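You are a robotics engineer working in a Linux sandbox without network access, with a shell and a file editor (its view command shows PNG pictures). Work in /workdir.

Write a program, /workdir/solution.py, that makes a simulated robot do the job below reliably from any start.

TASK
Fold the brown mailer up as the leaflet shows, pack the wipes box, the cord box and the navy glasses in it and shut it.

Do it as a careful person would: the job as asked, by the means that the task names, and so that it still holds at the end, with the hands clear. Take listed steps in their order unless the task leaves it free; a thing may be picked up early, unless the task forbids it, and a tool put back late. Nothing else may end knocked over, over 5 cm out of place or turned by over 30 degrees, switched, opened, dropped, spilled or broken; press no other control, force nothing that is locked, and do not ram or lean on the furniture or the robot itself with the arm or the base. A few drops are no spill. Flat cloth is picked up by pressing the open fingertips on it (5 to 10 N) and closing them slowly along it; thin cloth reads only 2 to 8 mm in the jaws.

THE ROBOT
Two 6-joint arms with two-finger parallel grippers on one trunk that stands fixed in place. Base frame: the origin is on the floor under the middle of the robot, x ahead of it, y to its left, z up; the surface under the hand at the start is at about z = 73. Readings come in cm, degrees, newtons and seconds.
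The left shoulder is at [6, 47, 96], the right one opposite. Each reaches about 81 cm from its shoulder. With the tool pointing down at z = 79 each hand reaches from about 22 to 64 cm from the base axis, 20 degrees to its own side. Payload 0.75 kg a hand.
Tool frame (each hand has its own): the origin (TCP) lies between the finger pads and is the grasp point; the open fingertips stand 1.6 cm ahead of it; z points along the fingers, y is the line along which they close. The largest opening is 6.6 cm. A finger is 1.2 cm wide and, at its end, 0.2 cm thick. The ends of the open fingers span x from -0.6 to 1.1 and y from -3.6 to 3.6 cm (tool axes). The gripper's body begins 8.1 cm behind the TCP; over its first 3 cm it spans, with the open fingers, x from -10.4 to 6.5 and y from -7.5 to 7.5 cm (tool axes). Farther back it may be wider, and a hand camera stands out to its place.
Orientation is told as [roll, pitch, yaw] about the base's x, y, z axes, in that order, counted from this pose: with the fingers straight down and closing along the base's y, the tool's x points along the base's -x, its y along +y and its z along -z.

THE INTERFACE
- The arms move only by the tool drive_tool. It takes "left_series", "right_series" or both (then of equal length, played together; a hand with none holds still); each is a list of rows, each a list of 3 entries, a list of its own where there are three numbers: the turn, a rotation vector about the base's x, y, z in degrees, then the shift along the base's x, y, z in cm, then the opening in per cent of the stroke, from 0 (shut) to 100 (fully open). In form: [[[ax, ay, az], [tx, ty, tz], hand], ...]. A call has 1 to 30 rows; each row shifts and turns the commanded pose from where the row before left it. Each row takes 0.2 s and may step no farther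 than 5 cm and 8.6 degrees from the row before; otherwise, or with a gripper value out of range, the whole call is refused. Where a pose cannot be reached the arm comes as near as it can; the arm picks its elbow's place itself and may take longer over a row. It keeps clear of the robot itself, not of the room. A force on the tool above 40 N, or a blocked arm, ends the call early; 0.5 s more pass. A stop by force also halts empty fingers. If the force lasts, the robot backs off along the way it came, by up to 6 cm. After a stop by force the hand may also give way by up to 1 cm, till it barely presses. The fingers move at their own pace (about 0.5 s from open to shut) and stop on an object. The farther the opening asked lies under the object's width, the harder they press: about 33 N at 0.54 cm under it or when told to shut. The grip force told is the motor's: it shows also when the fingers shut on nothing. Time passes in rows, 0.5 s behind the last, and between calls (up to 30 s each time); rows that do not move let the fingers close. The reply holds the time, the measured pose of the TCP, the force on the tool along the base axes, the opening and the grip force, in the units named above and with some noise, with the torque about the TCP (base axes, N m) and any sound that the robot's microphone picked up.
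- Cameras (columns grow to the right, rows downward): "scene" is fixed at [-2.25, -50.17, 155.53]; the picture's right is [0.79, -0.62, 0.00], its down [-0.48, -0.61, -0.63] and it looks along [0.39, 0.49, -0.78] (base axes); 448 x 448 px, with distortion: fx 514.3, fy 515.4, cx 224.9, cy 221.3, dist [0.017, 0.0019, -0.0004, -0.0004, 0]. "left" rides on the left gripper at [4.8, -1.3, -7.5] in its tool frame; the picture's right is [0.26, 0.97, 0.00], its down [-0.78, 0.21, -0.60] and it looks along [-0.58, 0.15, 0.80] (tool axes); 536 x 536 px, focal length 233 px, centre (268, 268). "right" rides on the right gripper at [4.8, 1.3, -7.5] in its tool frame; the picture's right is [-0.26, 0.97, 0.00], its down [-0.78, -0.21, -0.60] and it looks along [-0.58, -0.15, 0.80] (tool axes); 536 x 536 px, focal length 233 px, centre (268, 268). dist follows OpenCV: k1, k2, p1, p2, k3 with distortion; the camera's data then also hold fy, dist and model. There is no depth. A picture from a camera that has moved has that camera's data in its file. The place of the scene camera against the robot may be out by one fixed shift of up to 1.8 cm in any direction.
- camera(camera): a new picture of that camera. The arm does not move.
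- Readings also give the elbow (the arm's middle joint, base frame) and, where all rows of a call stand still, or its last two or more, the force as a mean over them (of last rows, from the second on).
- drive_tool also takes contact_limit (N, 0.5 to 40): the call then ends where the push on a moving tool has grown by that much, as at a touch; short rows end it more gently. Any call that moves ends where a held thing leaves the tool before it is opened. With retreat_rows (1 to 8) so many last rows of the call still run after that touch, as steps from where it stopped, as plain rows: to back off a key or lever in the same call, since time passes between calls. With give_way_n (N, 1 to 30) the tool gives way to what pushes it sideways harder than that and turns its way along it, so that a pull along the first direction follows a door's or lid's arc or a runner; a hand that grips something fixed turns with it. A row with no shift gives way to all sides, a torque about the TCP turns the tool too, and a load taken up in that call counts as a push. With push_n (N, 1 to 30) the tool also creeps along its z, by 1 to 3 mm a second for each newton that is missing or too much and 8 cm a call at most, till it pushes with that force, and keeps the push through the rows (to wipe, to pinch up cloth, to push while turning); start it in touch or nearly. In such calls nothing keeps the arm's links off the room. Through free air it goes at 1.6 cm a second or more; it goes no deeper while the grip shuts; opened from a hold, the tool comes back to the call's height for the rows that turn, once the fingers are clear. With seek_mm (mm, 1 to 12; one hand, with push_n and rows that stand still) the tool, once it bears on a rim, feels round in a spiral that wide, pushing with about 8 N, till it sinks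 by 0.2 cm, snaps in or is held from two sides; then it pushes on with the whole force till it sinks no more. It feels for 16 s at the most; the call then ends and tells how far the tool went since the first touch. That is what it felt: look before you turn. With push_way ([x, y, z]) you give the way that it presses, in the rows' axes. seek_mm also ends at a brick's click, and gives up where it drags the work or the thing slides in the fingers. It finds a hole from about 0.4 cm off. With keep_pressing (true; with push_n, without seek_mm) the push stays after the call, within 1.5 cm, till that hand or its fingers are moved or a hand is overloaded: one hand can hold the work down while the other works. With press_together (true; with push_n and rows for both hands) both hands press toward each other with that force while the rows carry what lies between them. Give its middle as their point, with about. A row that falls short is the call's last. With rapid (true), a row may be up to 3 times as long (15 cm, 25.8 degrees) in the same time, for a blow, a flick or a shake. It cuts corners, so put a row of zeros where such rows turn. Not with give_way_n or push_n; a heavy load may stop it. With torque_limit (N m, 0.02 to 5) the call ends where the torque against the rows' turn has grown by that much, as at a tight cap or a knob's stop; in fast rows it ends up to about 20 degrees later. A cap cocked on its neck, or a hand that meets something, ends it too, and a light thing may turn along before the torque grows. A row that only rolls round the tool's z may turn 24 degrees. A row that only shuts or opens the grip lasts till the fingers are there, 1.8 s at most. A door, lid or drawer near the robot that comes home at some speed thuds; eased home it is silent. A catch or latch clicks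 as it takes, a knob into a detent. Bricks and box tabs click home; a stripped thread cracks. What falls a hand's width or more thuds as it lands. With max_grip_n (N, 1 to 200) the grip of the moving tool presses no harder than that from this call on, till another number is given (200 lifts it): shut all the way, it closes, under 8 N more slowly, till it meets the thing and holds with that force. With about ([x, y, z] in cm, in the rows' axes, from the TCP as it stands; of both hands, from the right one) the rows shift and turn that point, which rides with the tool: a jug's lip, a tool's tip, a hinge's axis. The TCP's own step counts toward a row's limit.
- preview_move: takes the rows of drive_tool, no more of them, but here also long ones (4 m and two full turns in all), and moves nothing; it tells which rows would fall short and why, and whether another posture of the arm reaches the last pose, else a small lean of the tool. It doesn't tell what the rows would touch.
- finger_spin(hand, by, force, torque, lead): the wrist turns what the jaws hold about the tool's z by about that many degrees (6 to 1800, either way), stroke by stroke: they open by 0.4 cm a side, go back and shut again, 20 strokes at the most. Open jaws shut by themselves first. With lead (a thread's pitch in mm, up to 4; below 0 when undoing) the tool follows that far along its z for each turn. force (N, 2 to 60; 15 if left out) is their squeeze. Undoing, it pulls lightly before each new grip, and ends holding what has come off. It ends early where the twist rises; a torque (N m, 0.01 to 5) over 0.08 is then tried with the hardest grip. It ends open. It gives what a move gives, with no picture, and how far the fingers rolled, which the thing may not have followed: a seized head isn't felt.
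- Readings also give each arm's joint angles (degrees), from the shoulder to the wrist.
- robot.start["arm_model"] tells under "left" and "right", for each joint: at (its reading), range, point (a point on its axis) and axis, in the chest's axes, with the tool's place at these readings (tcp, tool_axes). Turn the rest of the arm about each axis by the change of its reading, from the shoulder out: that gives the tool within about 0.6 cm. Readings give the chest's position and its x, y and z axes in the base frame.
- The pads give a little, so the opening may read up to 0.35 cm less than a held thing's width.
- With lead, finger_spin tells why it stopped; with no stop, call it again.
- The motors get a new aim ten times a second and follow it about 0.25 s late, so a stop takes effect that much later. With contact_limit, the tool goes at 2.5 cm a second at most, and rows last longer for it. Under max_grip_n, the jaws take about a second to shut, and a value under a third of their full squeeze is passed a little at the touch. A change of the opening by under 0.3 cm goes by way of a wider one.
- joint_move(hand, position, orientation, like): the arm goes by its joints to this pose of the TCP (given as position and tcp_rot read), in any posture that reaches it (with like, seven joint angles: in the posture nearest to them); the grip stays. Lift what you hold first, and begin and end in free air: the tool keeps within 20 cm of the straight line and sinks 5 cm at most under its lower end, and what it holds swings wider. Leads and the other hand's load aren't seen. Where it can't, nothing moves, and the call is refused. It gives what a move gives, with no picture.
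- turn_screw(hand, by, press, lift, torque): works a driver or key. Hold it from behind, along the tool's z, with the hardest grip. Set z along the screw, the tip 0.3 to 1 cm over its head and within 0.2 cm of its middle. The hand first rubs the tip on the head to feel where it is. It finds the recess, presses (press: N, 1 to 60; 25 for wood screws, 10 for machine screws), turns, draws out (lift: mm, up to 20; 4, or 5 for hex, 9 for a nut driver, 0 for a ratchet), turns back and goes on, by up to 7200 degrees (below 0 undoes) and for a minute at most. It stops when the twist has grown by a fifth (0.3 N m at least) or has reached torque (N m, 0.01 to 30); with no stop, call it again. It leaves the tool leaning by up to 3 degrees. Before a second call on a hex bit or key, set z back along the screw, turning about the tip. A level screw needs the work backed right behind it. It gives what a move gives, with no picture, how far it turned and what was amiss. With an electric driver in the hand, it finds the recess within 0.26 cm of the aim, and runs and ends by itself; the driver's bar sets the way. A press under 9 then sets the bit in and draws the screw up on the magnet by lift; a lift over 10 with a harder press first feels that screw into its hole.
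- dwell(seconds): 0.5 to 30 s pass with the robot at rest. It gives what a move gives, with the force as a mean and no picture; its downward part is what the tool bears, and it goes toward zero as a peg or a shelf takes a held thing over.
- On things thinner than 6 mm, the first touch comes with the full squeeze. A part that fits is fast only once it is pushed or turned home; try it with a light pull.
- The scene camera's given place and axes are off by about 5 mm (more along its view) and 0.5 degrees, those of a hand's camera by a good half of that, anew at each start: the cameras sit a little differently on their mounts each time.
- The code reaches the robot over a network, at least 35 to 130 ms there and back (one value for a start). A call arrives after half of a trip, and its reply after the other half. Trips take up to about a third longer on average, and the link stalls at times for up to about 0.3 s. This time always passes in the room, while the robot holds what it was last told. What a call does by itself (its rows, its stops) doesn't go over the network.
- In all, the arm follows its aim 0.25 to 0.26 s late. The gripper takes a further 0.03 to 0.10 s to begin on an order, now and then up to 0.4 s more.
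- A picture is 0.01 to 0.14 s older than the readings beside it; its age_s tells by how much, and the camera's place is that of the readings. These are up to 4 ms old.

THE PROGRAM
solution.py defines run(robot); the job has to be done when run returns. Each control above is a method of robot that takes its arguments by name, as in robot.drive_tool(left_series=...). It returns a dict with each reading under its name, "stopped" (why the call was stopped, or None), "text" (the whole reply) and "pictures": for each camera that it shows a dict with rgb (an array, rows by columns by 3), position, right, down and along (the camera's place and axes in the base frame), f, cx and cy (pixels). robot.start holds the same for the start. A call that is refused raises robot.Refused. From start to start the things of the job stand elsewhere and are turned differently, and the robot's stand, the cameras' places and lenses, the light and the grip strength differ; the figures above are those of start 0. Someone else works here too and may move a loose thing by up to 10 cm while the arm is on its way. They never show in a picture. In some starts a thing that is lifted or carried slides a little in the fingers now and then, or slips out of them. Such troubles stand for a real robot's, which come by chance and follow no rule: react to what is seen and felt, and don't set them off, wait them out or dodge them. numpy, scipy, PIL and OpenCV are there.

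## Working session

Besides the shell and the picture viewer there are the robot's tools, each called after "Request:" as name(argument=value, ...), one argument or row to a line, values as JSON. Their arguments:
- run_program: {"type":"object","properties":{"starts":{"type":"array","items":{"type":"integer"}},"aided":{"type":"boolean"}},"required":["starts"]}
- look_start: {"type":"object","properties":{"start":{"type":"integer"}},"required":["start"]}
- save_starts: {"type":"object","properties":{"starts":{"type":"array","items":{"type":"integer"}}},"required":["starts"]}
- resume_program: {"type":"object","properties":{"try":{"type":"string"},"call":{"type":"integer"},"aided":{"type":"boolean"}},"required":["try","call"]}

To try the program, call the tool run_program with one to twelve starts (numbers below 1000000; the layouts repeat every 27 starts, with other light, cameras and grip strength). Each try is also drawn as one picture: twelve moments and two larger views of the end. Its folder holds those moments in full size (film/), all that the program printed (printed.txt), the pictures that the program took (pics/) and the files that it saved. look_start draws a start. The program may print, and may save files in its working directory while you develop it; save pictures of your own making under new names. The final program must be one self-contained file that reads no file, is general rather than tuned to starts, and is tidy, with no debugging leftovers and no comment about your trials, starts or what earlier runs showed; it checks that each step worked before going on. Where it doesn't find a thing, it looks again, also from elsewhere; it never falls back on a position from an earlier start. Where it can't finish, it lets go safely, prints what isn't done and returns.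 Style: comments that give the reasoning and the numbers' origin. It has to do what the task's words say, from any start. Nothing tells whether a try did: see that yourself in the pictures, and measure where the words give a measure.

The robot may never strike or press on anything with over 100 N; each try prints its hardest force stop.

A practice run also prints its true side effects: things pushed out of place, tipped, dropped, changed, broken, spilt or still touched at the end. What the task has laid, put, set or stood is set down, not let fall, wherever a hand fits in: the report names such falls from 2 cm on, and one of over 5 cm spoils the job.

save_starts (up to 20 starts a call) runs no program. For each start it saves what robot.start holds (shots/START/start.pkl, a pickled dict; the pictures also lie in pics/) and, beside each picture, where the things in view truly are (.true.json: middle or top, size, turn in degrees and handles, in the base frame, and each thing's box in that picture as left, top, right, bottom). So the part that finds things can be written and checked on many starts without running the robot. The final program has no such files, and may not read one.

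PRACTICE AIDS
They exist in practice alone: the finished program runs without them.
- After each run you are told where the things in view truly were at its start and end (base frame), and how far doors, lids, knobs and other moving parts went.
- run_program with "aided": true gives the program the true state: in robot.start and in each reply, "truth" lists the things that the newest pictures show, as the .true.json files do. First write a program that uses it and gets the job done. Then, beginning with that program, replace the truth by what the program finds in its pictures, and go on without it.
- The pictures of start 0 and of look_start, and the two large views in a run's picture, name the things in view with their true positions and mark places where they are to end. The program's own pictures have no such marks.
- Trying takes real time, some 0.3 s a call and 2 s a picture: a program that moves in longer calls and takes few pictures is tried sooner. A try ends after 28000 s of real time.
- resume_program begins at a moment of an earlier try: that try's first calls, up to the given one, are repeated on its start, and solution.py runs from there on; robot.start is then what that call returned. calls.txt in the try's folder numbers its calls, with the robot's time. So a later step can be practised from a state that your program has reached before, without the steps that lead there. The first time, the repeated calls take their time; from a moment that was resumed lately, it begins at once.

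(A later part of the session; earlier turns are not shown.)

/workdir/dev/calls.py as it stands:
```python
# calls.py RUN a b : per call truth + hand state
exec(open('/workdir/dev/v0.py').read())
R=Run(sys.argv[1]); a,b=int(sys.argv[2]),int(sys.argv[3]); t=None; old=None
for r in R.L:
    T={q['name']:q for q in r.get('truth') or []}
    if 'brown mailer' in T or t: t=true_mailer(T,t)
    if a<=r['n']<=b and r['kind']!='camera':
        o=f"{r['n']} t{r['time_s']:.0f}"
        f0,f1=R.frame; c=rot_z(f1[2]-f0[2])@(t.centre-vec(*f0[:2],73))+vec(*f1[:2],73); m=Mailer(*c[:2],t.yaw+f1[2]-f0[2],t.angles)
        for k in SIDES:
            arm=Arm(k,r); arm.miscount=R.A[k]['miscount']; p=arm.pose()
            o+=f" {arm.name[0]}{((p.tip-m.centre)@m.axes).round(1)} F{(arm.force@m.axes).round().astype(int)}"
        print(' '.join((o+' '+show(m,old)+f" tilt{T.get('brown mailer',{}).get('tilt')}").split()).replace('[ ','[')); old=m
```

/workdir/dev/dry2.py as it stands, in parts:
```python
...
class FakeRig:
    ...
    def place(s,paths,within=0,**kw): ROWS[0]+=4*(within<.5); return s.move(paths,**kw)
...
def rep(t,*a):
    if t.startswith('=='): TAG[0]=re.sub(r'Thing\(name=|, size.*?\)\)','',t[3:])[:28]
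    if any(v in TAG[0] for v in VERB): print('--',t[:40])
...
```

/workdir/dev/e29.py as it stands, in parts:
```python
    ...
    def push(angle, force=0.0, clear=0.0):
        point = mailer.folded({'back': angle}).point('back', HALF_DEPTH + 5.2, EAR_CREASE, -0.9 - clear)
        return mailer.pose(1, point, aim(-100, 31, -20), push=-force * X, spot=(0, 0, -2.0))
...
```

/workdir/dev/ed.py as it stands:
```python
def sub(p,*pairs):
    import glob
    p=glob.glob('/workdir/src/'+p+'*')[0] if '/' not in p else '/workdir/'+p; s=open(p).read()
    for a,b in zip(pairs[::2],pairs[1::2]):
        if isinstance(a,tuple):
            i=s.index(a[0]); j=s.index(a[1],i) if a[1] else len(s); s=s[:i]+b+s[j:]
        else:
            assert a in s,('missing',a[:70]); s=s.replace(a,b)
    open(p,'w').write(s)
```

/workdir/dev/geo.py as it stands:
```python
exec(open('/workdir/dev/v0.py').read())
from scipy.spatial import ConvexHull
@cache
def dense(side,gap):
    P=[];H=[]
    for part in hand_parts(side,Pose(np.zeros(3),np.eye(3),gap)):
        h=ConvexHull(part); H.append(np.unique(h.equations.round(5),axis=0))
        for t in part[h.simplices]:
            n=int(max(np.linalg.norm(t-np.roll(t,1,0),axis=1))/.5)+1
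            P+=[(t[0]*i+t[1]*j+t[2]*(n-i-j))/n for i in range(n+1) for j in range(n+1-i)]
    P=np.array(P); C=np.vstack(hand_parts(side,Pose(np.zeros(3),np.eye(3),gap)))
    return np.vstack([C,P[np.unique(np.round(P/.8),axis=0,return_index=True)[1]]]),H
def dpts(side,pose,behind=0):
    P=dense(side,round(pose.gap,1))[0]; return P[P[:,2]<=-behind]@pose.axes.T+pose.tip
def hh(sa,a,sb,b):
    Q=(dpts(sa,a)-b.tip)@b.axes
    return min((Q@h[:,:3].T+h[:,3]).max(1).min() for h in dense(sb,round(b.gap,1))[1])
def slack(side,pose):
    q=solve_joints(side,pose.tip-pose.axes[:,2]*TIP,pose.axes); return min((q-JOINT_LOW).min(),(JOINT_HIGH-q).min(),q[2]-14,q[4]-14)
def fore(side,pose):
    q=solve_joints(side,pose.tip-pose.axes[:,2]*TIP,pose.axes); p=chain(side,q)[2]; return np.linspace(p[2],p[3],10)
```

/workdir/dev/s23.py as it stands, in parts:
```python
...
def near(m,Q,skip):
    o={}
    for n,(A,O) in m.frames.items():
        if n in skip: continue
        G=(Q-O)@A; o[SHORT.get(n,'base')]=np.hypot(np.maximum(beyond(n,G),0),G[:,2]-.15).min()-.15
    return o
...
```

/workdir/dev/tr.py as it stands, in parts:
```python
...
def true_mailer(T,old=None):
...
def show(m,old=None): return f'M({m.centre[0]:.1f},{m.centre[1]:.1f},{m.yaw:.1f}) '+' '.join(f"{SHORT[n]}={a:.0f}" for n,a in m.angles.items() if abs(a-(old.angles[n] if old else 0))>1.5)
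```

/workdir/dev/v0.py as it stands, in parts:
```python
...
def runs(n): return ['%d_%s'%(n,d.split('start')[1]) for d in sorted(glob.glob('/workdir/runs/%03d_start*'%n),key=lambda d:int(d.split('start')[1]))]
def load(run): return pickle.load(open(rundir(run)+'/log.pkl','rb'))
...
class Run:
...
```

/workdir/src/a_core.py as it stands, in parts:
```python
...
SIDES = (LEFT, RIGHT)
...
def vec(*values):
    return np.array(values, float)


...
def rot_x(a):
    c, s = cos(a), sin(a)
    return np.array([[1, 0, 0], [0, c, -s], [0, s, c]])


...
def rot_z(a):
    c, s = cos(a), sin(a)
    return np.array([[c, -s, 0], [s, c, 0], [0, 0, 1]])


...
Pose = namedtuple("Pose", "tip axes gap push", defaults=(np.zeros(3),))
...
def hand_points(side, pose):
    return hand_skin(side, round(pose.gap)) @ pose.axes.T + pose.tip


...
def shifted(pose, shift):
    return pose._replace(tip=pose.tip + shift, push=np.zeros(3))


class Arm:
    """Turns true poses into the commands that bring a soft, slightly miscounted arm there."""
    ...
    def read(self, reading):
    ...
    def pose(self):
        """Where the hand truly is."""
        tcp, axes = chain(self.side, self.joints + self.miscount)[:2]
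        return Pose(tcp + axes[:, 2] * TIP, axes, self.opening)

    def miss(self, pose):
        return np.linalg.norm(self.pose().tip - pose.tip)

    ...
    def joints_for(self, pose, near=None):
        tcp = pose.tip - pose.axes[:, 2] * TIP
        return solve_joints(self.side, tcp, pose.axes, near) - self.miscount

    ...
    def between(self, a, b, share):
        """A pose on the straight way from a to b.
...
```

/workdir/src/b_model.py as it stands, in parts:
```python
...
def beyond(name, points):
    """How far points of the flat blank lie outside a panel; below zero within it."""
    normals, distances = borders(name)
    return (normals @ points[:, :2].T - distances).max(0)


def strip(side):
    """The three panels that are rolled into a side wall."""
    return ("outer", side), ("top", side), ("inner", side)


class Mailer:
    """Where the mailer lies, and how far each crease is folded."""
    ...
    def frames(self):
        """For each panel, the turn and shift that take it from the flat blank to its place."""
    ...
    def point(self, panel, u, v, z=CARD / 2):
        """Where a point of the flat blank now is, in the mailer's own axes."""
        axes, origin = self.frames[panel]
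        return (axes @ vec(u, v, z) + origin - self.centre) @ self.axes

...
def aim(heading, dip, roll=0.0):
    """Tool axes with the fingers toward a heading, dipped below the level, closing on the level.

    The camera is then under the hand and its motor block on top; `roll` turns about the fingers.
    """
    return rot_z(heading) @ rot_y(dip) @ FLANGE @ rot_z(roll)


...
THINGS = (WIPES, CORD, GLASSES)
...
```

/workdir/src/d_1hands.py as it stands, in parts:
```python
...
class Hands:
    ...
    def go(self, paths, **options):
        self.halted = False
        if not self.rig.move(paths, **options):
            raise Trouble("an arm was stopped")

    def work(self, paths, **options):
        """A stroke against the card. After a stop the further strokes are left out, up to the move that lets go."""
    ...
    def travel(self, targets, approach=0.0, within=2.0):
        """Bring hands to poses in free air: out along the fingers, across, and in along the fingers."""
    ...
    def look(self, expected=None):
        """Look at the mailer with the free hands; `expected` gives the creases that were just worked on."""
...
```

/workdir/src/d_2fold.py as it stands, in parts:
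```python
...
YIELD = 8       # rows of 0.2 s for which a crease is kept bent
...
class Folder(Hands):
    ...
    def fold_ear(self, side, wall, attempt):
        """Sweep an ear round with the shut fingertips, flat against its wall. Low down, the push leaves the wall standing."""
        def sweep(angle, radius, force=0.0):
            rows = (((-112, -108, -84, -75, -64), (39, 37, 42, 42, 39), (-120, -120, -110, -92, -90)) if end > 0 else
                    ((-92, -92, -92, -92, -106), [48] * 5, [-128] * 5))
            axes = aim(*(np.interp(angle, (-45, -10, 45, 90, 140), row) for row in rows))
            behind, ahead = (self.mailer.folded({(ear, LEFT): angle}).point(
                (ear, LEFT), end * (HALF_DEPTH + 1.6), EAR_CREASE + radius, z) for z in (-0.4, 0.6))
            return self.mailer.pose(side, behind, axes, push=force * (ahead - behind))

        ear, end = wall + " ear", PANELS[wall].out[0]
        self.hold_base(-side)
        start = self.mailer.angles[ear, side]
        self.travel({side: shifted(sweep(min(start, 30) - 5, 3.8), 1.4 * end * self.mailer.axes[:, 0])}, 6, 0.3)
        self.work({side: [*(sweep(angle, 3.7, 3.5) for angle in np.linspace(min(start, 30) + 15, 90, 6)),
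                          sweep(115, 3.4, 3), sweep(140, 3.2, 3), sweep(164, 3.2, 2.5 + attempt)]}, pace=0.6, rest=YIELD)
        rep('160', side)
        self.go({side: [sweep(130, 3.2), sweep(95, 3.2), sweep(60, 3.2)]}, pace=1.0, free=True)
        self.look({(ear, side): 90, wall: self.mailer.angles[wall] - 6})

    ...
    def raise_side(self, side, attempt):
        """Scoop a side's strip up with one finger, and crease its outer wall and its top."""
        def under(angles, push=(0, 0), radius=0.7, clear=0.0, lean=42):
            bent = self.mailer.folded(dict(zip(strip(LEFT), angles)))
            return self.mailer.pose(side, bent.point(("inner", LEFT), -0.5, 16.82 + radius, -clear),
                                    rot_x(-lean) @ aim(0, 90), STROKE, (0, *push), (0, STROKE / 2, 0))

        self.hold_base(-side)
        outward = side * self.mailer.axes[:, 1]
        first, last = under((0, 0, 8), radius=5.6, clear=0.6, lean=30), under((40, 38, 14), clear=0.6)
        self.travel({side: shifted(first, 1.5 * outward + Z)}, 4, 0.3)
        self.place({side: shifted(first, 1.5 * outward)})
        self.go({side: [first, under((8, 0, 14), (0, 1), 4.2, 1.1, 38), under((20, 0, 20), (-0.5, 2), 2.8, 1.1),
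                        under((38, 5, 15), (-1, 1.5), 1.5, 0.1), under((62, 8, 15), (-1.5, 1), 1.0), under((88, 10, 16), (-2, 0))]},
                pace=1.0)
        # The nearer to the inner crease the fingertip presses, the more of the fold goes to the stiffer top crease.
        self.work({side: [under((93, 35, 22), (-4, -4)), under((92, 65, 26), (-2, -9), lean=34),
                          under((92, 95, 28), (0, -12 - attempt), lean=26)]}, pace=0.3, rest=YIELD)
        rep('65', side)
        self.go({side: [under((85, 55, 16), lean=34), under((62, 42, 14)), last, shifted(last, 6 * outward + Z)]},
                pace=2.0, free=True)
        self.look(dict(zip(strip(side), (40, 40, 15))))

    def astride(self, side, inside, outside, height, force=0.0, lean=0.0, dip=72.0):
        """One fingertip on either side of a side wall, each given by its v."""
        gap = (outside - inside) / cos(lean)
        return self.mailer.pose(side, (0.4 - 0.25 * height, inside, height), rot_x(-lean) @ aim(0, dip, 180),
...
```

View /workdir/out/a.png

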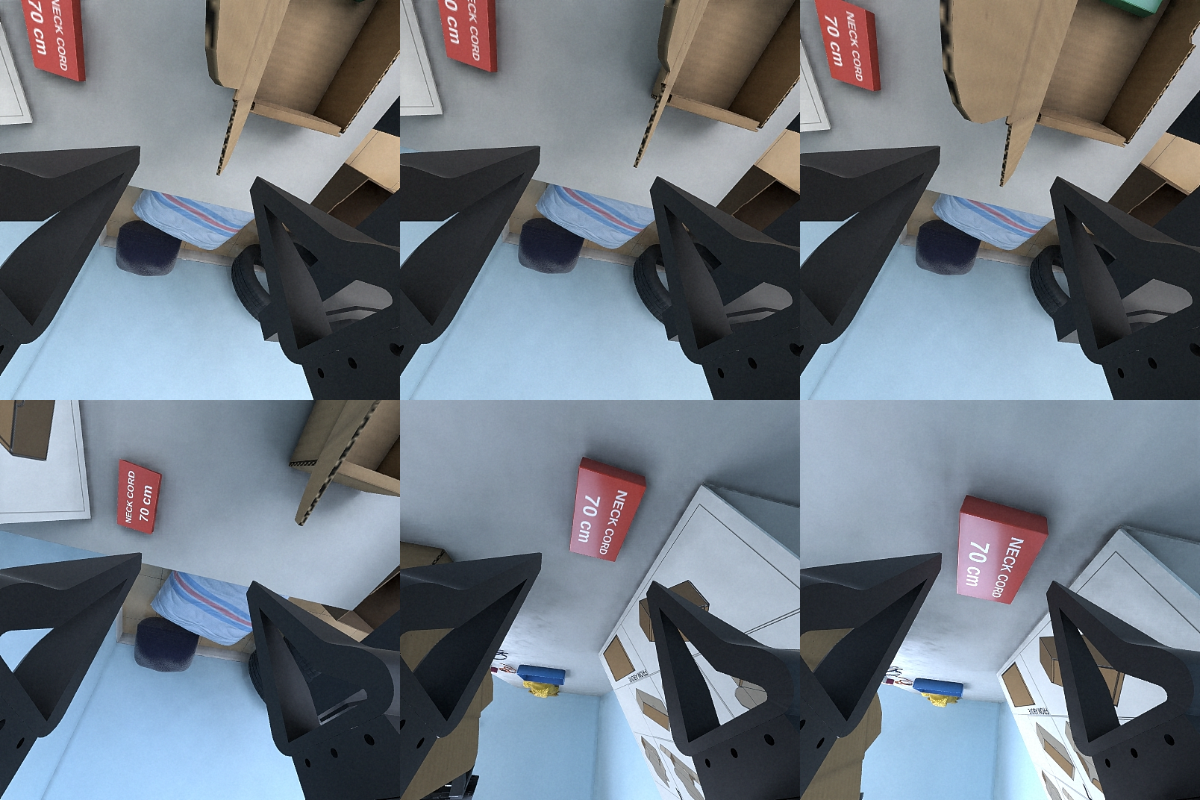

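```bash
cd /workdir && cat > dev/t21.py <<'E'
exec(open('/workdir/dev/v0.py').read())
ALL=[]
for run in runs(int(sys.argv[1])):
    R=Run(run); L=[r for r in R.L if r['kind']=='drive_tool' and r['n']>26]
    for k in SIDES:
        E=[]
        for r in L:
            a=Arm(k,r); a.miscount=R.A[k]['miscount']; g=Pose(*r['goal'][k]); E.append((g,a.joints-a.joints_for(g,a.joints),a.miss(g),a.joints,r['n']))
        rev=[[] for _ in range(6)]; first=[]
        for i in range(2,len(E)):
            a,b,c=E[i-2:i+1]
            same=lambda p,q:np.allclose(p[0].tip,q[0].tip) and p[0].gap==q[0].gap and abs(p[3]-q[3]).max()>.05 and q[4]==p[4]+1 and not p[0].push.any() and not q[0].push.any()
            if same(b,c):
                first.append((b[2],c[2]))
                if same(a,b):
                    for j in range(6):
                        if a[1][j]*b[1][j]<0 and min(abs(a[1][j]),abs(b[1][j]))>.12: rev[j].append(-c[1][j]*np.sign(b[1][j])/2); ALL.append((j,rev[j][-1],b[3][1],abs(b[1][j])))
        f=np.array(first)
        print(run,k,len(f),f.mean(0),' '.join(f'{np.mean(x):+.2f}({len(x)})' if x else '-' for x in rev))
A=np.array(ALL)
for j in range(6):
    x=A[A[:,0]==j]
    if len(x)>3: print(j,len(x),x[:,1].mean().round(2),x[:,1].std().round(2),np.corrcoef(x[:,1:].T)[0].round(2))
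E
python3 dev/t21.py 75; grep -n "def likeness" -A16 src/c_1view.py
```

```text
75_27 1 67 [0.27 0.2 ] -0.04(4) +0.01(1) +0.37(3) -0.06(2) +0.16(5) -0.11(2)
75_27 -1 37 [0.29 0.23] +0.02(4) - +0.04(2) - -0.00(4) +0.12(1)
75_28 1 60 [0.23 0.21] +0.07(5) -0.09(2) +0.19(9) +0.15(5) +0.07(6) +0.09(8)
75_28 -1 50 [0.28 0.26] -0.11(1) - +0.17(7) +0.09(5) +0.02(2) +0.07(4)
75_30 1 11 [0.38 0.26] -0.17(1) - -0.00(1) +0.13(1) +0.09(1) +0.17(1)
75_30 -1 23 [0.2  0.17] - -0.00(1) +0.13(3) +0.35(1) -0.23(1) +0.10(3)
75_31 1 51 [0.25 0.2 ] +0.01(4) -0.07(2) +0.26(4) +0.61(1) +0.08(4) +0.14(5)
75_31 -1 37 [0.26 0.21] +0.05(5) -0.07(2) +0.03(2) - -0.11(1) -0.03(2)
75_33 1 15 [0.36 0.3 ] -0.13(1) - +0.30(1) - - +0.15(1)
75_33 -1 25 [0.3  0.17] +0.06(1) - +0.10(2) - +0.17(1) +0.12(1)
75_34 1 15 [0.24 0.18] - - +0.35(1) - +0.23(1) -0.04(3)
75_34 -1 3 [0.47 0.4 ] - - - - - -
75_37 1 23 [0.27 0.18] +0.03(1) - -0.01(2) +0.25(2) +0.02(2) +0.16(3)
75_37 -1 12 [0.32 0.2 ] - - - +0.08(1) - +0.18(1)
75_38 1 29 [0.25 0.18] +0.04(1) - +0.02(1) +0.24(1) +0.03(1) +0.30(1)
75_38 -1 16 [0.31 0.23] -0.15(2) +0.16(1) +0.20(3) +0.03(2) +0.16(2) +0.16(2)
0 30 0.0 0.1 [1.   0.38 0.06]
1 9 -0.03 0.08 [1.   0.31 0.8 ]
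2 41 0.17 0.2 [1.   0.34 0.3 ]
3 21 0.15 0.19 [ 1.   -0.23  0.48]
4 31 0.07 0.16 [1.   0.37 0.31]
5 38 0.09 0.17 [ 1.   -0.32  0.58]
89:    def likeness(self, thing):
90-        """From 0 to 1, how much each pixel has the thing's colour and not that of the tray, the tin or the card."""
91-        red, green, blue = np.moveaxis(self.colours(), -1, 0)
92-        tests = {WIPES: (green - red - 0.15, green - blue),
93-                 CORD: (red - green - 0.33, 0.3 - abs(green - blue)),
94-                 GLASSES: (blue - green - 0.15, 0.35 - abs(green - red), -red - 0.2)}[thing]
95-        return np.clip(np.min(tests, 0) / 0.12, 0, 1) * self.clear
96-
97-    def edges(self, points, along, outward, reach):
98-        """Near each point of an outline, the pixel where the brown ends, and how sharply it does."""
99-        pixels = self.project(points)
100-        tangents = self.project(points + 0.1 * along) - pixels
101-        tangents /= np.linalg.norm(tangents, axis=1)[:, None] + 1e-9
102-        normals = tangents[:, ::-1] * (-1, 1)
103-        normals *= np.sign(((self.project(points + 0.1 * outward) - pixels) * normals).sum(1))[:, None]
104-        steps = np.arange(-reach - 1, reach + 1.01, 0.25)
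105-        lines = pixels[:, None] + normals[:, None] * steps[:, None]
```

```bash
cd /workdir && cat > dev/thing.py <<'E'
# thing.py RUN name a b : where the thing is, relative to mailer and hand
exec(open('/workdir/dev/v0.py').read())
R=Run(sys.argv[1]); name=[t.name for t in THINGS if sys.argv[2] in t.name][0]; a,b=int(sys.argv[3]),int(sys.argv[4]); t=None; f0,f1=R.frame
for r in R.L:
    T={q['name']:q for q in r.get('truth') or []}
    if 'brown mailer' in T or t: t=true_mailer(T,t)
    if a<=r['n']<=b and name in T and r['kind']!='camera':
        q=T[name]; o=f"{r['n']} t{r['time_s']:.0f} in mailer {((vec(*q['centre'])-t.centre)@t.axes).round(1)} yaw {q['yaw']-t.yaw:.0f} tilt {q.get('tilt')}"
        c=rot_z(f1[2]-f0[2])@(vec(*q['centre'])-vec(*f0[:2],73))+vec(*f1[:2],73)
        for k in SIDES:
            arm=Arm(k,r); arm.miscount=R.A[k]['miscount']; p=arm.pose()
            if np.linalg.norm(c-p.tip)<8: o+=f" in {arm.name} {((c-p.tip)@p.axes).round(1)} g{arm.opening} f{r[arm.name+'_finger_force']}"
        print(o)
E
python3 dev/thing.py 75_28 wipes 403 414; python3 dev/thing.py 75_27 wipes 439 451;  python3 dev/calls.py 75_28 583 592 | cut -c1-200;  python3 dev/calls.py 75_28 604 612 | cut -c1-200; for s in 27 31; do ./r 75_$s "shut_lid(-1,) 0" 10 230; done
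```

```text
403 t863 in mailer [ 17.4 -24.    0.8] yaw 20 tilt 0 in right [-0.   0.  -0.4] g6.58 f0.1
404 t864 in mailer [ 17.6 -24.    0.8] yaw 20 tilt 0 in right [ 0.5  0.1 -0.3] g4.92 f8.7
405 t866 in mailer [ 17.5 -24.1   7.5] yaw 20 tilt 0 in right [ 0.5  0.2 -0.3] g4.9 f8.1
406 t870 in mailer [-2.4 -3.1  9.6] yaw -0 tilt 0 in right [ 0.7  0.  -0.3] g4.9 f8.4
409 t872 in mailer [ 0.  -3.2  8.5] yaw -1 tilt 0 in right [ 0.6  0.  -0.2] g4.9 f8.4
410 t873 in mailer [-0.6 -3.2  8.1] yaw -0 tilt 1 in right [ 0.7  0.  -0.3] g4.9 f8.3
411 t874 in mailer [-0.4 -3.   8.6] yaw -0 tilt 0 in right [ 0.7 -0.  -0.3] g4.9 f8.9
412 t877 in mailer [-0.3 -3.1  1.1] yaw 0 tilt 0 in right [1.1 0.3 1. ] g3.85 f0.3
413 t883 in mailer [-0.3 -3.1  1.1] yaw 1 tilt 0
414 t885 in mailer [-0.3 -3.1  1.1] yaw 1 tilt 0
439 t926 in mailer [ 17.  -17.7   0.8] yaw 109 tilt 0 in right [-0.2  0.1 -0.3] g6.6 f0.2
440 t928 in mailer [ 16.8 -17.7   0.8] yaw 110 tilt 0 in right [-0.1 -0.1 -0.6] g4.97 f4.4
441 t929 in mailer [ 16.8 -17.8   7.4] yaw 110 tilt 1 in right [-0.1 -0.2 -0.6] g4.94 f5.0
442 t935 in mailer [ -2.8 -17.9  15. ] yaw -99 tilt 23 in right [ 0.1  0.  -0.7] g4.94 f5.3
443 t940 in mailer [-1.9 -3.   9.8] yaw -2 tilt 1 in right [ 0.3  0.  -0.7] g4.94 f5.4
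446 t942 in mailer [ 0.3 -3.5  9.3] yaw -1 tilt 0 in right [ 0.2  0.  -0.7] g4.94 f4.9
447 t943 in mailer [-0.1 -3.   9.2] yaw -1 tilt 1 in right [ 0.2  0.  -0.7] g4.94 f4.9
448 t944 in mailer [ 0.2 -3.2  9.2] yaw -1 tilt 1 in right [ 0.2 -0.  -0.7] g4.94 f4.7
449 t947 in mailer [-0.2 -3.4  1.2] yaw -1 tilt 1 in right [ 0.1 -0.  -0.7] g4.94 f4.7
450 t948 in mailer [-0.1 -3.3  1.1] yaw -1 tilt 0 in right [ 0.1  0.1 -0.6] g5.95 f0.0
451 t951 in mailer [-0.1 -3.3  1.1] yaw -1 tilt 0
583 t1222 l[-1.9 9.1 7.3] F[0 0 21] r[0.3 -0.8 17.1] F[-1 -3 0] M(39.4,2.9,-0.1) f=90 b=91 l=25 t=58 beL=90 feL=89 oL=90 tL=92 iL=87 wL=96 beR=90 feR=90 oR=90 tR=95 iR=85 wR=103 tilt0
584 t1222 l[-1.9 9.1 7.3] F[0 -1 21] r[0.3 -0.9 17. ] F[-1 0 -1] M(39.4,2.9,-0.1) tilt0
585 t1223 l[-1.9 9.1 7.3] F[-1 -1 21] r[0.1 -1.2 16.4] F[0 1 1] M(39.4,2.9,-0.1) tilt0
586 t1228 l[-1.9 9. 7.3] F[0 0 21] r[-0.6 -1. 9.8] F[-5 -3 4] M(39.4,2.9,0.2) l=52 t=113 tilt0
587 t1232 l[-1.9 9. 7.3] F[-1 1 3] r[-2.1 -1. 8.3] F[0 -1 2] M(39.7,3.0,1.8) l=65 t=103 tilt0
588 t1234 l[-1.5 9. 7.3] F[-2 2 12] r[-2. -1. 8.4] F[-2 0 2] M(39.7,3.0,1.8) l=67 t=113 wL=99 tilt0
589 t1237 l[-1.4 9. 7.3] F[-1 1 13] r[-2.8 -0.9 9.4] F[-1 -2 4] M(39.7,3.0,2.1) t=66 wL=103 tilt0
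590 t1238 l[-1.2 12.6 11.1] F[1 -1 -1] r[-2.8 -0.9 9.4] F[-1 -3 3] M(39.7,3.0,2.1) wL=97 tilt0
591 t1240 l[-1.3 12.7 11.1] F[1 -1 -1] r[-3.2 -1. 8.1] F[0 0 10] M(39.7,3.0,1.8) l=85 t=52 tilt0
592 t1242 l[-1. 12.8 11.1] F[1 -1 -2] r[-2.3 -0.8 14. ] F[0 1 -1] M(39.1,2.8,0.7) l=46 t=55 tilt0
604 t1264 l[-1.7 8.7 7.3] F[0 0 18] r[-2.7 -0.9 13.9] F[-1 -2 0] M(39.1,2.8,0.7) f=90 b=91 l=45 t=55 beL=90 feL=90 oL=90 tL=95 iL=84 wL=98 beR=90 feR=90 oR=90 tR=94 iR=86 wR=103 tilt0
605 t1265 l[-1.7 8.7 7.3] F[0 -1 18] r[-3. -1.1 13.3] F[2 0 0] M(39.1,2.8,0.7) tilt0
606 t1266 l[-1.7 8.7 7.3] F[1 0 18] r[-2.9 -1. 13.6] F[0 0 0] M(39.1,2.8,0.7) tilt0
607 t1270 l[-1.7 8.7 7.2] F[0 -1 18] r[-0.8 -1.1 10. ] F[-5 -2 3] M(39.2,2.8,1.0) l=59 t=104 wL=102 tilt0
608 t1274 l[-1.7 8.7 7.2] F[-1 1 19] r[-2.3 -1.3 8.3] F[-1 0 2] M(39.5,2.9,2.8) l=75 t=100 wL=123 tilt0
609 t1277 l[-1.8 8.6 7.1] F[-1 -2 17] r[-2.9 -1.5 9. ] F[-1 -5 8] M(39.4,2.9,2.1) l=77 t=98 wL=139 tilt0
610 t1279 l[-1.1 12. 10.3] F[1 -1 -2] r[-3.1 -1.8 8.6] F[-1 1 3] M(38.6,3.7,1.8) l=82 t=96 wL=97 tilt0
611 t1281 l[-1.3 12.3 10.3] F[2 -1 -1] r[-3.3 -1.8 7.5] F[-3 -4 17] M(38.5,3.5,1.5) l=93 t=86 wR=101 tilt0
612 t1283 l[-1.2 12.5 10.3] F[1 -1 -1] r[-3.1 -1.5 13.2] F[0 1 -2] M(38.5,3.3,1.8) tilt0
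619 == shut_lid(-1,) 0 t1284 |
622 held: l p[-1.4 9. 7.3] e[0.3 0.1 -0. ] F[0 -1 19] g4.58 |
624 look fit0.87 err(-0.1,0.0,1) : |
626 112: r p[-0.7 -1.1 9.5] e[0.1 -0.1 -0.2] F[-6 -4 3] g6.03 | l=51 t=115
627 entered: r p[-1.6 -1.2 8.2] e[0.6 -0.2 0.4] F[-3 -3 7] g4.39 | M(40.4,2.1,1.8) l=65
628 76: r p[-2.6 -1.4 8.1] e[1. -0.4 -0.1] F[1 0 5] g6.03 | f=85 l=80 t=97
630 shut: r p[-3. -1.4 7.3] e[0.7 -0.4 0.4] F[-1 -5 18] g5.9 | M(39.9,2.1,-0.1) l=92 t=88
637 look fit0.87 err(-0.2,-0.1,0) t-7 iR+11: | M(39.6,1.9,-0.5)
637 END: |
542 == shut_lid(-1,) 0 t1166 |
545 held: l p[-1.5 8.9 7.4] e[0.2 -0.1 0.1] F[-1 1 18] g4.59 | beL=90 tL=89 iL=90
547 look fit0.85 err(-0.1,-0.1,0) tR-5 iR+5: |
549 112: r p[-0.4 -0.9 9.8] e[0.4 0.1 0.1] F[-3 0 3] g6.15 | M(39.8,1.9,2.7) l=50 t=115 tL=95 iL=84 wL=99
550 entered: r p[-1.6 -1.1 8.4] e[0.6 -0.1 0.6] F[-2 -2 6] g4.49 | M(40.0,2.0,3.8) l=63 wL=102
551 76: r p[-2.6 -1.5 8.2] e[1. -0.5 0. ] F[1 -2 3] g6.06 | f=85 l=78 t=98 wL=99
553 shut: r p[-3.2 -1.4 7.4] e[0.5 -0.4 0.4] F[0 -3 15] g5.94 | M(39.4,2.0,1.6) l=92 t=88 wL=97
560 look fit0.87 err(-0.1,-0.1,0) l-4 iL+6 iR+4: |
560 END: |
```

```bash
cd /workdir && cat dev/dry2.py; cat dev/s23.py | head -30; cat > dev/t22.py <<'E'
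exec(open('/workdir/dev/geo.py').read())
for run,n,k in (('75_34',225,1),('75_34',257,1),('75_33',236,-1),('75_33',253,-1)):
    R=Run(run); t=None; T={}
    for r in R.L[:n+1]:
        C={q['name']:q for q in r.get('truth') or []}; T.update(C); t=true_mailer(C,t)
    f0,f1=R.frame; tr=lambda c:rot_z(f1[2]-f0[2])@(vec(*c[:2],73)-vec(*f0[:2],73))+vec(*f1[:2],73); m=Mailer(*tr(t.centre)[:2],t.yaw+f1[2]-f0[2],t.angles)
    a=Arm(k,R.by[n]); a.miscount=R.A[k]['miscount']; P=dpts(k,a.pose()); Q=(P-m.centre)@m.axes
    print(run,n,show(m)); low=Q[Q[:,2]<2.2]; far=low[abs(low[:,1])>16]; print(' low',far[np.argsort(far[:,2])][:3].round(1).tolist(),'cord',((tr(T['cord box']['centre'])-m.centre)@m.axes).round(1),T['cord box']['yaw'])
    for name,(ax,o) in m.frames.items():
        f=(P-o)@ax; d=np.hypot(np.maximum(beyond(name,f),0),f[:,2]-.15)-.15
        if d.min()<.8: print('  ',name,d.min().round(2),Q[d.argmin()].round(1))
E
python3 dev/t22.py
```

```text
# whole job with a perfect robot. python3 dev/dry2.py y0 [verbose steps]
exec(open('/workdir/dev/chk.py').read())
exec(''.join(open(f).read() for f in sorted(glob.glob('/workdir/src/[cd]_*.py'))))
import time,re
Y0=float(sys.argv[1]); VERB=sys.argv[2:]; TAG=['']; LO={}; FX={}; ROWS=[0]
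class FakeRig:
    def __init__(s,robot):
        s.arms={}; s.carrying=False; s.clicks=0
        for k in SIDES:
            a=s.arms[k]=Arm.__new__(Arm); a.side=k; a.name=NAME[k]; a.miscount=np.zeros(6); a.force=np.zeros(3); a.opening=4.5
            a.pose=lambda a=a:a.goal; a.goal=Mailer(0,0,0).pose(k,(36,27,17),aim(0,80),STROKE)
    def move(s,paths,pace=3,turn_pace=7,rest=0,**kw):
        paths={k:[p] if isinstance(p,Pose) else p for k,p in paths.items()}; ROWS[0]+=3+rest
        for i in range(max(map(len,paths.values()))):
            n=1
            for k,p in paths.items():
                a=s.arms[k]; g=p[min(i,len(p)-1)]; c=int(max(np.linalg.norm(g.tip-a.goal.tip)/pace,a.swing(a.goal,g)/turn_pace))+1; n=max(n,c)
                for sh in np.linspace(0,1,min(c,6)+1)[1:]:
                    j=a.joints_for(a.between(a.goal,g,sh)); t=np.r_[j-JOINT_LOW,JOINT_HIGH-j,j[2]-14,j[4]-14]
                    if t.min()<LO.get(TAG[0],(2,))[0]: LO[TAG[0]]=(round(t.min()),NAME[k][0]+'123456123456ew'[t.argmin()],str(((g.tip-job.mailer.centre)).round()))
                    h=hand_points(k,a.between(a.goal,g,sh)); f=h[:,0]-.5*(h[:,2]-73); FX[TAG[0]]=max(FX.get(TAG[0],(0,)),(round(f.max(),1),str(h[f.argmax()].round())))
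                if pace<1.1 and a.swing(a.goal,g)>60: print("SWING",TAG[0],round(a.swing(a.goal,g)))
                a.goal=g
            ROWS[0]+=n
            if any(v in TAG[0] for v in VERB):
                import io,contextlib
                b=io.StringIO()
                with contextlib.redirect_stdout(b): chk(str((s.arms[next(iter(paths))].goal.tip-job.mailer.centre).round(1)),job.mailer,{k:a.goal for k,a in s.arms.items()})
                l=b.getvalue(); bad=[m[0] for m in re.finditer(r'[\w+-]+/[a-z ]+=(-?[\d.]+)',l) if float(m[1])<(.5 if not m[0].startswith('fin') else -0.2)]+[m[0] for m in re.finditer(r'hands ([\d.]+) \S+',l) if float(m[1])<2]
                if bad: print('   ',l.split(':')[0],*bad)
        return True
    def place(s,paths,within=0,**kw): ROWS[0]+=4*(within<.5); return s.move(paths,**kw)
Rig=FakeRig
def rep(t,*a):
    if t.startswith('=='): TAG[0]=re.sub(r'Thing\(name=|, size.*?\)\)','',t[3:])[:28]
    if any(v in TAG[0] for v in VERB): print('--',t[:40])
def DEV_ROUTE(l):
    if l['least']>3: print('route',TAG[0],NAME[l['side']],round(l['least'],1),[i for i,w in enumerate(l['ways']) if w is l['best']],(l['start'].tip-job.mailer.centre).round(),(l['end'].tip-job.mailer.centre).round(),'clear',round(job.clearance(l['side'],l['start']),1),round(job.clearance(l['side'],l['end']),1))
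DEV_THING=lambda *a:0
track=lambda v,m,*b,**k:m
spot_thing=lambda v,t:(1,job.places[t])
Job.view=lambda s,k:None
Job.is_packed=lambda s,t,v:s.places.pop(t)
job=Job(None); job.mailer=Mailer(28,-13,33); t0=time.time()
job.places={WIPES:Place(vec(54,-24,73),100),CORD:Place(vec(54,26,73),20),GLASSES:Place(vec(34,-33,73),10)}
if "retry" in VERB:
    job.mailer=Mailer(38.5,Y0,0,{"front":88,"back":88,"lid":-18,**{(w+" ear",s):90 for w in("front","back") for s in SIDES},**dict(zip(strip(1),(52,41,68)))}); job.seated=set(); TAG[0]="retry"; job.roll_side(1,1); job.mailer=job.mailer.folded({"front":75,"back":77,**dict.fromkeys(strip(1),0)}); print("walls"); job.right_wall(1,"front",0); job.right_wall(1,"back",0); print(LO); sys.exit()
job.fold_tray(Y0,1 if Y0>=-2 else -1); job.holds={}; job.look()
for thing in THINGS: job.until(lambda _: thing not in job.places, job.pack, thing)
job.shut()
for k,v in LO.items(): print('slack',k,*v)
print('fx',*[f'{k} {v[0]} {v[1]};' for k,v in FX.items() if v[0]>54])
print('sim s',ROWS[0]*.2,'cpu',time.time()-t0)
exec(open('/workdir/dev/geo.py').read())
def near(m,Q,skip):
    o={}
    for n,(A,O) in m.frames.items():
        if n in skip: continue
        G=(Q-O)@A; o[SHORT.get(n,'base')]=np.hypot(np.maximum(beyond(n,G),0),G[:,2]-.15).min()-.15
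    return o
ear=('back ear',1)
def ev(a,r,du,h,d,ro):
    out={}
    for b,y in((79,-7),(93,7)) if a<100 else ((76,-7),(86,7)):
        m=Mailer(38.5,y,0,{'back':b,'lid':-17,'front':85,('front ear',1):-42,ear:a})
        P=shifted(m.pose(1,m.point(ear,6.65,9.48+r,-.4),aim(h,d,ro)),du*X)
        c=near(m,dpts(1,P,2.5),[ear]); c['sl']=slack(1,P)/5+.5; c['hh']=hh(1,P,-1,m.pose(-1,(-.3,3.2,.3),rot_x(-22)@aim(0,78,180)))
        Q=dpts(1,P); c['tab']=dpts(1,P,2.5)[:,2].min()-73.3; A,O=m.frames[ear]; F=(Q-O)@A; k=(beyond(ear,F)<0)&(F[:,2]<3)
        if k.any(): c['ear']=2.5-3*F[k,2].max()
        for n,x in c.items(): out[n]=min(out.get(n,9),x)
    return out
if __name__=='__main__':
  for a,r,du,h0 in((-47,3.8,1.8,-100),(-25,3.7,0,-99),(0,3.7,0,-92),(45,3.7,0,-84),(90,3.7,0,-75),(140,3.2,0,-67),(168,3.2,0,-67)):
    R=[]
    for h,d,ro in itertools.product((h0-10,h0,h0+10),(34,38,43,50),(-130,-115,-100,-90,-75,-60,-45)):
        o=ev(a,r,du,h,d,ro); n=min(o,key=o.get); R.append((float(round(o[n],1)),h,d,ro,n))
    R.sort(reverse=True); print(a,*R[:5],'now',[x for x in R if x[1:4]==(h0,43,-90)])
75_34 225 M(38.4,0.8,1.2) f=79 b=79 l=-18 beL=-36 feL=-36 beR=87 feR=95
 low [[13.4, 24.2, 1.3], [13.6, 23.9, 1.6], [13.2, 23.9, 1.8]] cord [11.5 25.6  0. ] 53.0
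75_34 257 M(38.6,1.0,1.0) f=79 b=79 l=-18 beL=-36 feL=-36 beR=87 feR=95
 low [[13.8, 24.6, 1.3], [13.9, 24.3, 1.6], [13.6, 24.3, 1.7]] cord [12.  24.7  0. ] 54.0
75_33 236 M(38.4,-0.9,-1.3) f=82 b=71 l=-19 beL=86 feL=95 beR=88 feR=-46
 low [] cord [16.  24.7  0. ] 107.0
   ('front ear', -1) -0.1 [ -9.  -12.7   3.9]
75_33 253 M(38.5,-1.0,-1.1) f=80 b=71 l=-19 beL=86 feL=95 beR=88 feR=-42
 low [] cord [16.  24.6  0. ] 107.0
   ('front ear', -1) 0.03 [ -8.9 -12.8   3.2]
```

```bash
cd /workdir && python3 - <<'E'
exec(open('dev/ed.py').read())
sub('dev/dry2.py',"h=hand_points(k,a.between(a.goal,g,sh));","h=hand_points(k,a.between(a.goal,g,sh)); LOW.setdefault(TAG[0],[]).append(h[h[:,2]<76.2]);","TAG=[''];","TAG=['']; LOW={};",
"print('sim s'","pickle.dump(LOW,open('/workdir/out/low.pkl','wb'))\nprint('sim s'","import time,re","import time,re,pickle")
sub('d_2',
('''        first, last = under((0, 0, 8), radius=5.6''','''        self.look(dict(zip(strip(side), (40, 40, 15))))'''),
'''        first, last = under((0, 0, 8), radius=5.6, clear=0.6, lean=30), under((40, 38, 14), clear=0.6)
        self.travel({side: shifted(first, 1.5 * outward + Z)}, 4, 0.3)
        self.place({side: shifted(first, 1.5 * outward)})
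        self.go({side: [first, under((8, 0, 14), (0, 1), 4.2, 1.1, 38), under((20, 0, 20), (-0.5, 2), 2.8, 1.1),
                        under((42, 3, 20), (-1, 1), 2.8), under((64, 5, 24), (-1, 0), 2.8)]}, pace=1.0)
        rep('64', side)
        # Friction would buckle the strip if the fingertip slid along it. So the finger lets go, and takes it anew.
        self.go({side: [under((42, 3, 18), radius=2.8), under((22, 0, 14), radius=2.5, lean=52), under((20, 0, 14), lean=54),
                        *(under((angle, 4, 14), (-1, 0), lean=50) for angle in (40, 64, 88))]}, pace=1.0)
        rep('88', side)
        # The finger's back irons the narrow top down; its tip would only bend the softer inner crease.
        self.work({side: [under((93, 35, 22), (-4, -4), lean=54), under((92, 65, 26), (-3, -9), lean=48),
                          under((92, 95, 28), (0, -12 - attempt), lean=30)]}, pace=0.3, turn_pace=4, rest=YIELD)
        rep('65', side)
        self.go({side: [under((85, 55, 16), lean=34), under((62, 42, 14)), last, shifted(last, 6 * outward + Z)]},
                pace=2.0, free=True)
''',"radius=0.7, clear=0.0, lean=42","radius=0.6, clear=0.0, lean=42",
"1.4 * end * self.mailer.axes[:, 0])","(1.8 * end - 0.4) * self.mailer.axes[:, 0])")
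E
cat > dev/low.py <<'E'
exec(open('/workdir/dev/v0.py').read())
LOW=pickle.load(open('/workdir/out/low.pkl','rb')); y0=float(sys.argv[1])
for k,v in LOW.items():
    P=np.vstack(v)-(38.5,y0,73); P=P[abs(P[:,1])>15]
    if len(P) and 'pack' not in k:
        o=k
        for s in SIDES:
            for z in (2.2,3.2):
                Q=P[(P[:,1]*s>0)&(P[:,2]<z)]
                if len(Q): o+=f' | z<{z} u {Q[:,0].min():.0f}..{Q[:,0].max():.0f} v {Q[:,1].min():.0f}..{Q[:,1].max():.0f}'
        print(o)
E
python3 dev/dry2.py 0 raise_side && python3 dev/low.py 0; python3 dev/dry2.py 7 | grep -v fx;  python3 dev/dry2.py -7 | grep -v fx
```

```text
-- == raise_side(1,) 0
-- 64
-- 88
-- 65
-- == raise_side(-1,) 0
    [ 0.3 -19. 17.8] rail/top=0.4
    [ 0.3 -19. 17.8] rail/top=0.4
    [ -0.5 -23.1 6.3] rail/top=0.4
    [ -0.5 -22.6 5.4] rail/top=0.4
    [ -0.5 -21.9 4.1] rail/top=0.4
    [ -0.5 -21.4 3.3] rail/top=0.4
    [ -0.5 -21.1 2.8] rail/top=0.4
    [ -0.5 -21.1 1.8] rail/top=0.4
    [ -0.5 -19.6 1.8] rail/top=0.4
    [ -0.5 -18.5 3.6] rail/top=0.4
    [ -0.5 -16.9 5.6] rail/top=0.4
    [ -0.5 -13.9 9.5] rail/top=0.4
    [ -0.5 -10.4 11.5] rail/top=0.4
-- 64
    [ -0.5 -14. 9.5] rail/top=0.4
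    [ -0.5 -16.4 6.7] rail/top=0.4
    [ -0.5 -15. 5.4] rail/top=0.4
    [ -0.5 -13.5 7.6] rail/top=0.4
    [ -0.5 -11. 9.6] rail/top=0.4
    [-0.5 -7.9 10.3] rail/top=0.4
-- 88
    [-0.5 -6.7 10.1] rail/top=0.4
    [-0.5 -6.2 9.3] rail/top=0.4
    [-0.5 -5.5 7.8] rail/top=0.4
-- 65
    [-0.5 -6.6 9.1] rail/top=0.4
    [ -0.5 -10. 9.2] rail/top=0.4
    [ -0.5 -13.1 7.7] rail/top=0.4
    [ -0.5 -19.1 8.7] rail/top=0.4
    [ -0.5 -19.1 8.7] rail/top=0.4
    [ -0.5 -19.1 8.7] rail/top=0.4
    [ 9. -21.5 14.1] rail/top=0.4
    [ 9. -21.5 14.1] rail/top=0.4
    [ 9. -21.5 14.1] rail/top=0.4
    [ 0.2 -18.1 19.1] rail/top=0.4
slack lift_lid(1,) 0 -1 lw [15.  8.  6.]
fx raise_back(1,) 0 56.9 [59. 17. 78.]; tip_blank(1,) 0 56.7 [62. 11. 84.]; crease_back(1,) 0 59.4 [64. 18. 82.]; press_back(1,) 0 55.0 [62. 32. 87.]; fold_ear(-1, 'back') 0 59.2 [ 61. -21.  76.]; fold_ear(1, 'back') 0 59.5 [61. 21. 76.]; pack('wipes box',) 0 58.2 [ 62. -29.  81.]; pack('cord box',) 0 64.3 [68. 29. 80.];
sim s 957.8000000000001 cpu 13.62302851676941
lift_lid(1,) 0 | z<2.2 u 1..4 v -20..-15 | z<3.2 u 1..4 v -20..-15
raise_back(1,) 0 | z<2.2 u 10..13 v 16..19 | z<3.2 u 10..13 v 15..20
tip_blank(1,) 0 | z<2.2 u -8..1 v 15..16 | z<3.2 u -8..1 v 15..16 | z<2.2 u -8..1 v -16..-15 | z<3.2 u -8..1 v -16..-15
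crease_back(1,) 0 | z<2.2 u -4..4 v -18..-16 | z<3.2 u -6..6 v -28..-16
press_back(1,) 0 | z<2.2 u -4..4 v -18..-16 | z<3.2 u -6..6 v -28..-16
fold_ear(-1, 'back') 0 | z<2.2 u -5..13 v -26..-15 | z<3.2 u -6..22 v -28..-15
fold_ear(-1, 'front') 0 | z<2.2 u -6..-3 v -15..-15 | z<3.2 u -10..-1 v -18..-15
fold_ear(1, 'back') 0 | z<2.2 u -5..14 v 15..26 | z<3.2 u -6..22 v 15..26
fold_ear(1, 'front') 0 | z<2.2 u -6..-4 v 15..15 | z<3.2 u -10..-2 v 15..18
lift_side(1,) 0 | z<2.2 u -3..-1 v 16..24 | z<3.2 u -3..-1 v 15..25
raise_side(1,) 0 | z<2.2 u -1..0 v 21..25 | z<3.2 u -2..1 v 17..28
lift_side(-1,) 0 | z<2.2 u -3..-1 v -24..-16 | z<3.2 u -3..-1 v -25..-15
raise_side(-1,) 0 | z<2.2 u -1..0 v -25..-21 | z<3.2 u -2..1 v -28..-17
slack lift_lid(1,) 0 -6 lw [15.  8.  6.]
slack raise_front(1,) 0 0 lw [3. 5. 4.]
slack fold_ear(-1, 'back') 0 0 lw [-0.  3.  0.]
slack fold_ear(1, 'back') 0 0 lw [-0.  3.  0.]
slack lift_side(-1,) 0 0 lw [-0.  3.  0.]
slack seat_side(-1,) 2 0 lw [-0.  3.  0.]
sim s 962.6 cpu 4.429955959320068
SWING shut_lid(-1,) 0 61
slack lift_lid(-1,) 0 -6 rw [15. -8.  6.]
slack raise_front(-1,) 0 0 rw [ 3. -5.  4.]
slack fold_ear(1, 'back') 0 0 rw [-0. -3.  0.]
slack fold_ear(-1, 'back') 0 0 rw [-0. -3.  0.]
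slack lift_side(1,) 0 0 rw [-0. -3.  0.]
slack seat_side(1,) 2 0 rw [-0. -3.  0.]
sim s 959.4000000000001 cpu 4.440890550613403
```

```bash
cd /workdir && cat > dev/s24.py <<'E'
exec(open('/workdir/dev/s23.py').read().split("def ev")[0])
def ev(a,r,du,z,h,d,ro):
    out={}
    for b,y in((79,-7),(93,7)) if a<100 else ((76,-7),(86,7)):
        m=Mailer(38.5,y,0,{'back':b,'lid':-18,'front':85,('front ear',1):-42,ear:a})
        P=shifted(m.pose(1,m.point(ear,5.15+z,9.48+r,-.4),aim(h,d,ro)),du*X)
        c=near(m,dpts(1,P,2.5),[ear]); c['sl']=slack(1,P)/5+.5; c['hh']=hh(1,P,-1,m.pose(-1,(-.3,3.2,.3),rot_x(-22)@aim(0,78,180)))
        Q=dpts(1,P); G=Q-m.centre; c['tab']=dpts(1,P,2.5)[:,2].min()-73.3; A,O=m.frames[ear]; F=(Q-O)@A; k=(beyond(ear,F)<0)&(F[:,2]<3)
        own=(G[:,1]<15.5)|((G[:,1]<24)&(G[:,0]<6.3)&(G[:,0]>-13))|((G[:,1]<27.3)&(G[:,0]<2)&(G[:,0]>-4.5))
        c['gr']=G[~own,2].min()-2.6; c['fx']=(60-(Q[:,0]-.5*G[:,2]).max())/3
        if k.any(): c['ear']=2.5-3*F[k,2].max()
        for n,x in c.items(): out[n]=min(out.get(n,9),x)
    return out
if __name__=='__main__':
  for a,r,du,z,h0 in((-47,3.8,1.4,3.6,-100),(-25,3.7,0,3.6,-99),(0,3.7,0,3.2,-92),(22,3.7,0,2.2,-88),(45,3.7,0,1.6,-84),(90,3.7,0,1.6,-75),(140,3.2,0,1.6,-67),(164,3.2,0,1.6,-67))[int(sys.argv[1])::2]:
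    R=[]
    for h,d,ro in itertools.product((h0-10,h0,h0+10),(32,36,40,44,50),(-130,-115,-100,-90,-75,-45,-20,0,20)):
        o=ev(a,r,du,z,h,d,ro); n=min(o,key=o.get); R.append((float(round(o[n],1)),h,d,ro,n))
    R.sort(reverse=True); print(a,*R[:6])
E
(python3 dev/s24.py 0 > out/o0 & python3 dev/s24.py 1 > out/o1; wait); cat out/o0 out/o1 | sort -n
```

```text
-47 (1.4, -100, 44, 20, 'gr') (1.4, -110, 44, 20, 'gr') (1.3, -110, 44, 0, 'wL') (1.2, -110, 50, 20, 'wL') (1.2, -110, 40, -20, 'wL') (1.1, -90, 44, 20, 'wL')
-25 (0.9, -109, 36, -20, 'gr') (0.7, -109, 44, 0, 'ear') (0.7, -109, 40, 0, 'ear') (0.5, -109, 36, 0, 'gr') (0.4, -99, 50, 0, 'ear') (0.4, -99, 44, 0, 'ear')
0 (1.1, -92, 50, -20, 'ear') (1.0, -102, 50, -20, 'wL') (1.0, -102, 44, 0, 'ear') (1.0, -102, 44, -20, 'gr') (1.0, -102, 44, -100, 'ear') (1.0, -102, 40, 0, 'gr')
22 (1.2, -88, 50, -45, 'wL') (1.1, -78, 36, 0, 'ear') (1.1, -98, 50, -45, 'wL') (1.0, -78, 32, 0, 'tab') (1.0, -88, 44, -45, 'gr') (1.0, -88, 40, -20, 'ear')
45 (1.9, -84, 44, 0, 'ear') (1.9, -84, 40, 0, 'tab') (1.7, -74, 40, 0, 'ear') (1.6, -74, 44, 0, 'ear') (1.6, -74, 44, -115, 'wL') (1.6, -84, 50, 0, 'ear')
90 (2.1, -75, 44, -90, 'oL') (1.9, -75, 44, 0, 'wL') (1.8, -65, 40, 0, 'iL') (1.8, -75, 44, -75, 'oL') (1.8, -75, 40, 0, 'iL') (1.8, -85, 40, 0, 'wL')
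164 (0.7, -57, 36, -90, 'f') (0.7, -57, 36, -100, 'iL') (0.7, -67, 36, -90, 'b') (0.6, -57, 36, -115, 'tL') (0.6, -67, 40, -90, 'b') (0.6, -67, 36, -75, 'iL')Traceback (most recent call last):
  File "/workdir/dev/s24.py", line 18, in <module>
    o=ev(a,r,du,z,h,d,ro); n=min(o,key=o.get); R.append((float(round(o[n],1)),h,d,ro,n))
  File "/workdir/dev/s24.py", line 10, in ev
    c['gr']=G[~own,2].min()-2.6; c['fx']=(60-(Q[:,0]-.5*G[:,2]).max())/3
            ~~~~~~~~~~~~~^^
    return umr_minimum(a, axis, None, out, keepdims, initial, where)
ValueError: zero-size array to reduction operation minimum which has no identity
```

```bash
cd /workdir && cat > dev/s25.py <<'E'
exec(open('/workdir/dev/s24.py').read().split("if __name__")[0].replace("G[~own,2].min()","G[~own,2].min(initial=9)"))
def p(*x):
    o=ev(*x); print(x,' '.join(f'{n}{v:.1f}' for n,v in sorted(o.items(),key=lambda i:i[1]) if v<2))
print('present')
for x in((-47,3.8,1.4,1.6,-112,39,-120),(-25,3.7,0,1.6,-110,38,-120),(0,3.7,0,1.6,-104,38,-118),(22,3.7,0,1.6,-94,40,-114)): p(*x)
print('higher')
for x in((-47,3.8,1.4,3.4,-108,39,-120),(-25,3.7,0,3.4,-108,38,-120),(0,3.7,0,3.0,-102,39,-118),(22,3.7,0,2.2,-94,40,-114)): p(*x)
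print('roll0')
for x in((-47,3.8,1.6,3.0,-108,44,10),(-35,4,0,3,-108,44,0),(-25,4,0,2.8,-108,44,0),(-25,4,0,2.8,-108,44,-10),(0,4,0,2.4,-102,46,-15),(22,4,0,1.8,-92,46,-25),(22,4,0,1.6,-84,42,-10),(45,3.7,0,1.6,-80,42,-10),(90,3.7,0,1.6,-72,42,-10),(140,3.2,0,1.6,-60,42,-10),(164,3.2,0,1.6,-57,42,-10),(164,3.2,0,1.6,-64,42,10),(164,3.2,0,1.6,-64,39,-90)): p(*x)
E
python3 dev/s25.py
```

```text
present
(-47, 3.8, 1.4, 1.6, -112, 39, -120) gr-1.7 fx0.1 tab0.6 sl1.4 wL1.7
(-25, 3.7, 0, 1.6, -110, 38, -120) gr-1.7 ear-0.1 wL0.5 tab0.6 fx1.0
(0, 3.7, 0, 1.6, -104, 38, -118) gr-1.5 tab0.8 ear1.2 wL1.2 fx1.8
(22, 3.7, 0, 1.6, -94, 40, -114) gr-1.0 tab1.3 wL1.4 ear1.6 tL1.7 oL1.7 iL1.7
higher
(-47, 3.8, 1.4, 3.4, -108, 39, -120) gr0.1 fx0.4 wL1.6
(-25, 3.7, 0, 3.4, -108, 38, -120) ear-0.1 gr0.0 fx1.3 wL1.4
(0, 3.7, 0, 3.0, -102, 39, -118) gr0.1 ear1.5 wL1.7
(22, 3.7, 0, 2.2, -94, 40, -114) gr-0.4 wL1.4 ear1.6 tab1.9
roll0
(-47, 3.8, 1.6, 3.0, -108, 44, 10) gr1.0 wL1.5 fx1.7
(-35, 4, 0, 3, -108, 44, 0) ear-1.4 gr0.9 wL1.6
(-25, 4, 0, 2.8, -108, 44, 0) ear-0.8 gr0.5 wL1.8
(-25, 4, 0, 2.8, -108, 44, -10) ear-0.2 gr1.0 wL1.8
(0, 4, 0, 2.4, -102, 46, -15) gr0.2 ear0.4 wL1.7
(22, 4, 0, 1.8, -92, 46, -25) ear1.1 wL1.5 gr1.5
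(22, 4, 0, 1.6, -84, 42, -10) ear1.5 wL2.0
(45, 3.7, 0, 1.6, -80, 42, -10) wL1.8 oL2.0 tab2.0
(90, 3.7, 0, 1.6, -72, 42, -10) oL1.9 tab1.9
(140, 3.2, 0, 1.6, -60, 42, -10) sl0.3 feL1.0 f1.4 b1.7 l2.0
(164, 3.2, 0, 1.6, -57, 42, -10) sl-0.2 f0.5 feL0.7 b0.7 wL1.1 l1.1
(164, 3.2, 0, 1.6, -64, 42, 10) wL-0.0 sl0.5 feL0.6 b0.7 l0.7 f1.0
(164, 3.2, 0, 1.6, -64, 39, -90) b0.7 l0.8 wL0.9 f1.3 sl1.3 feL1.3 oL1.7 iL1.7 tab1.7 tL1.7
```

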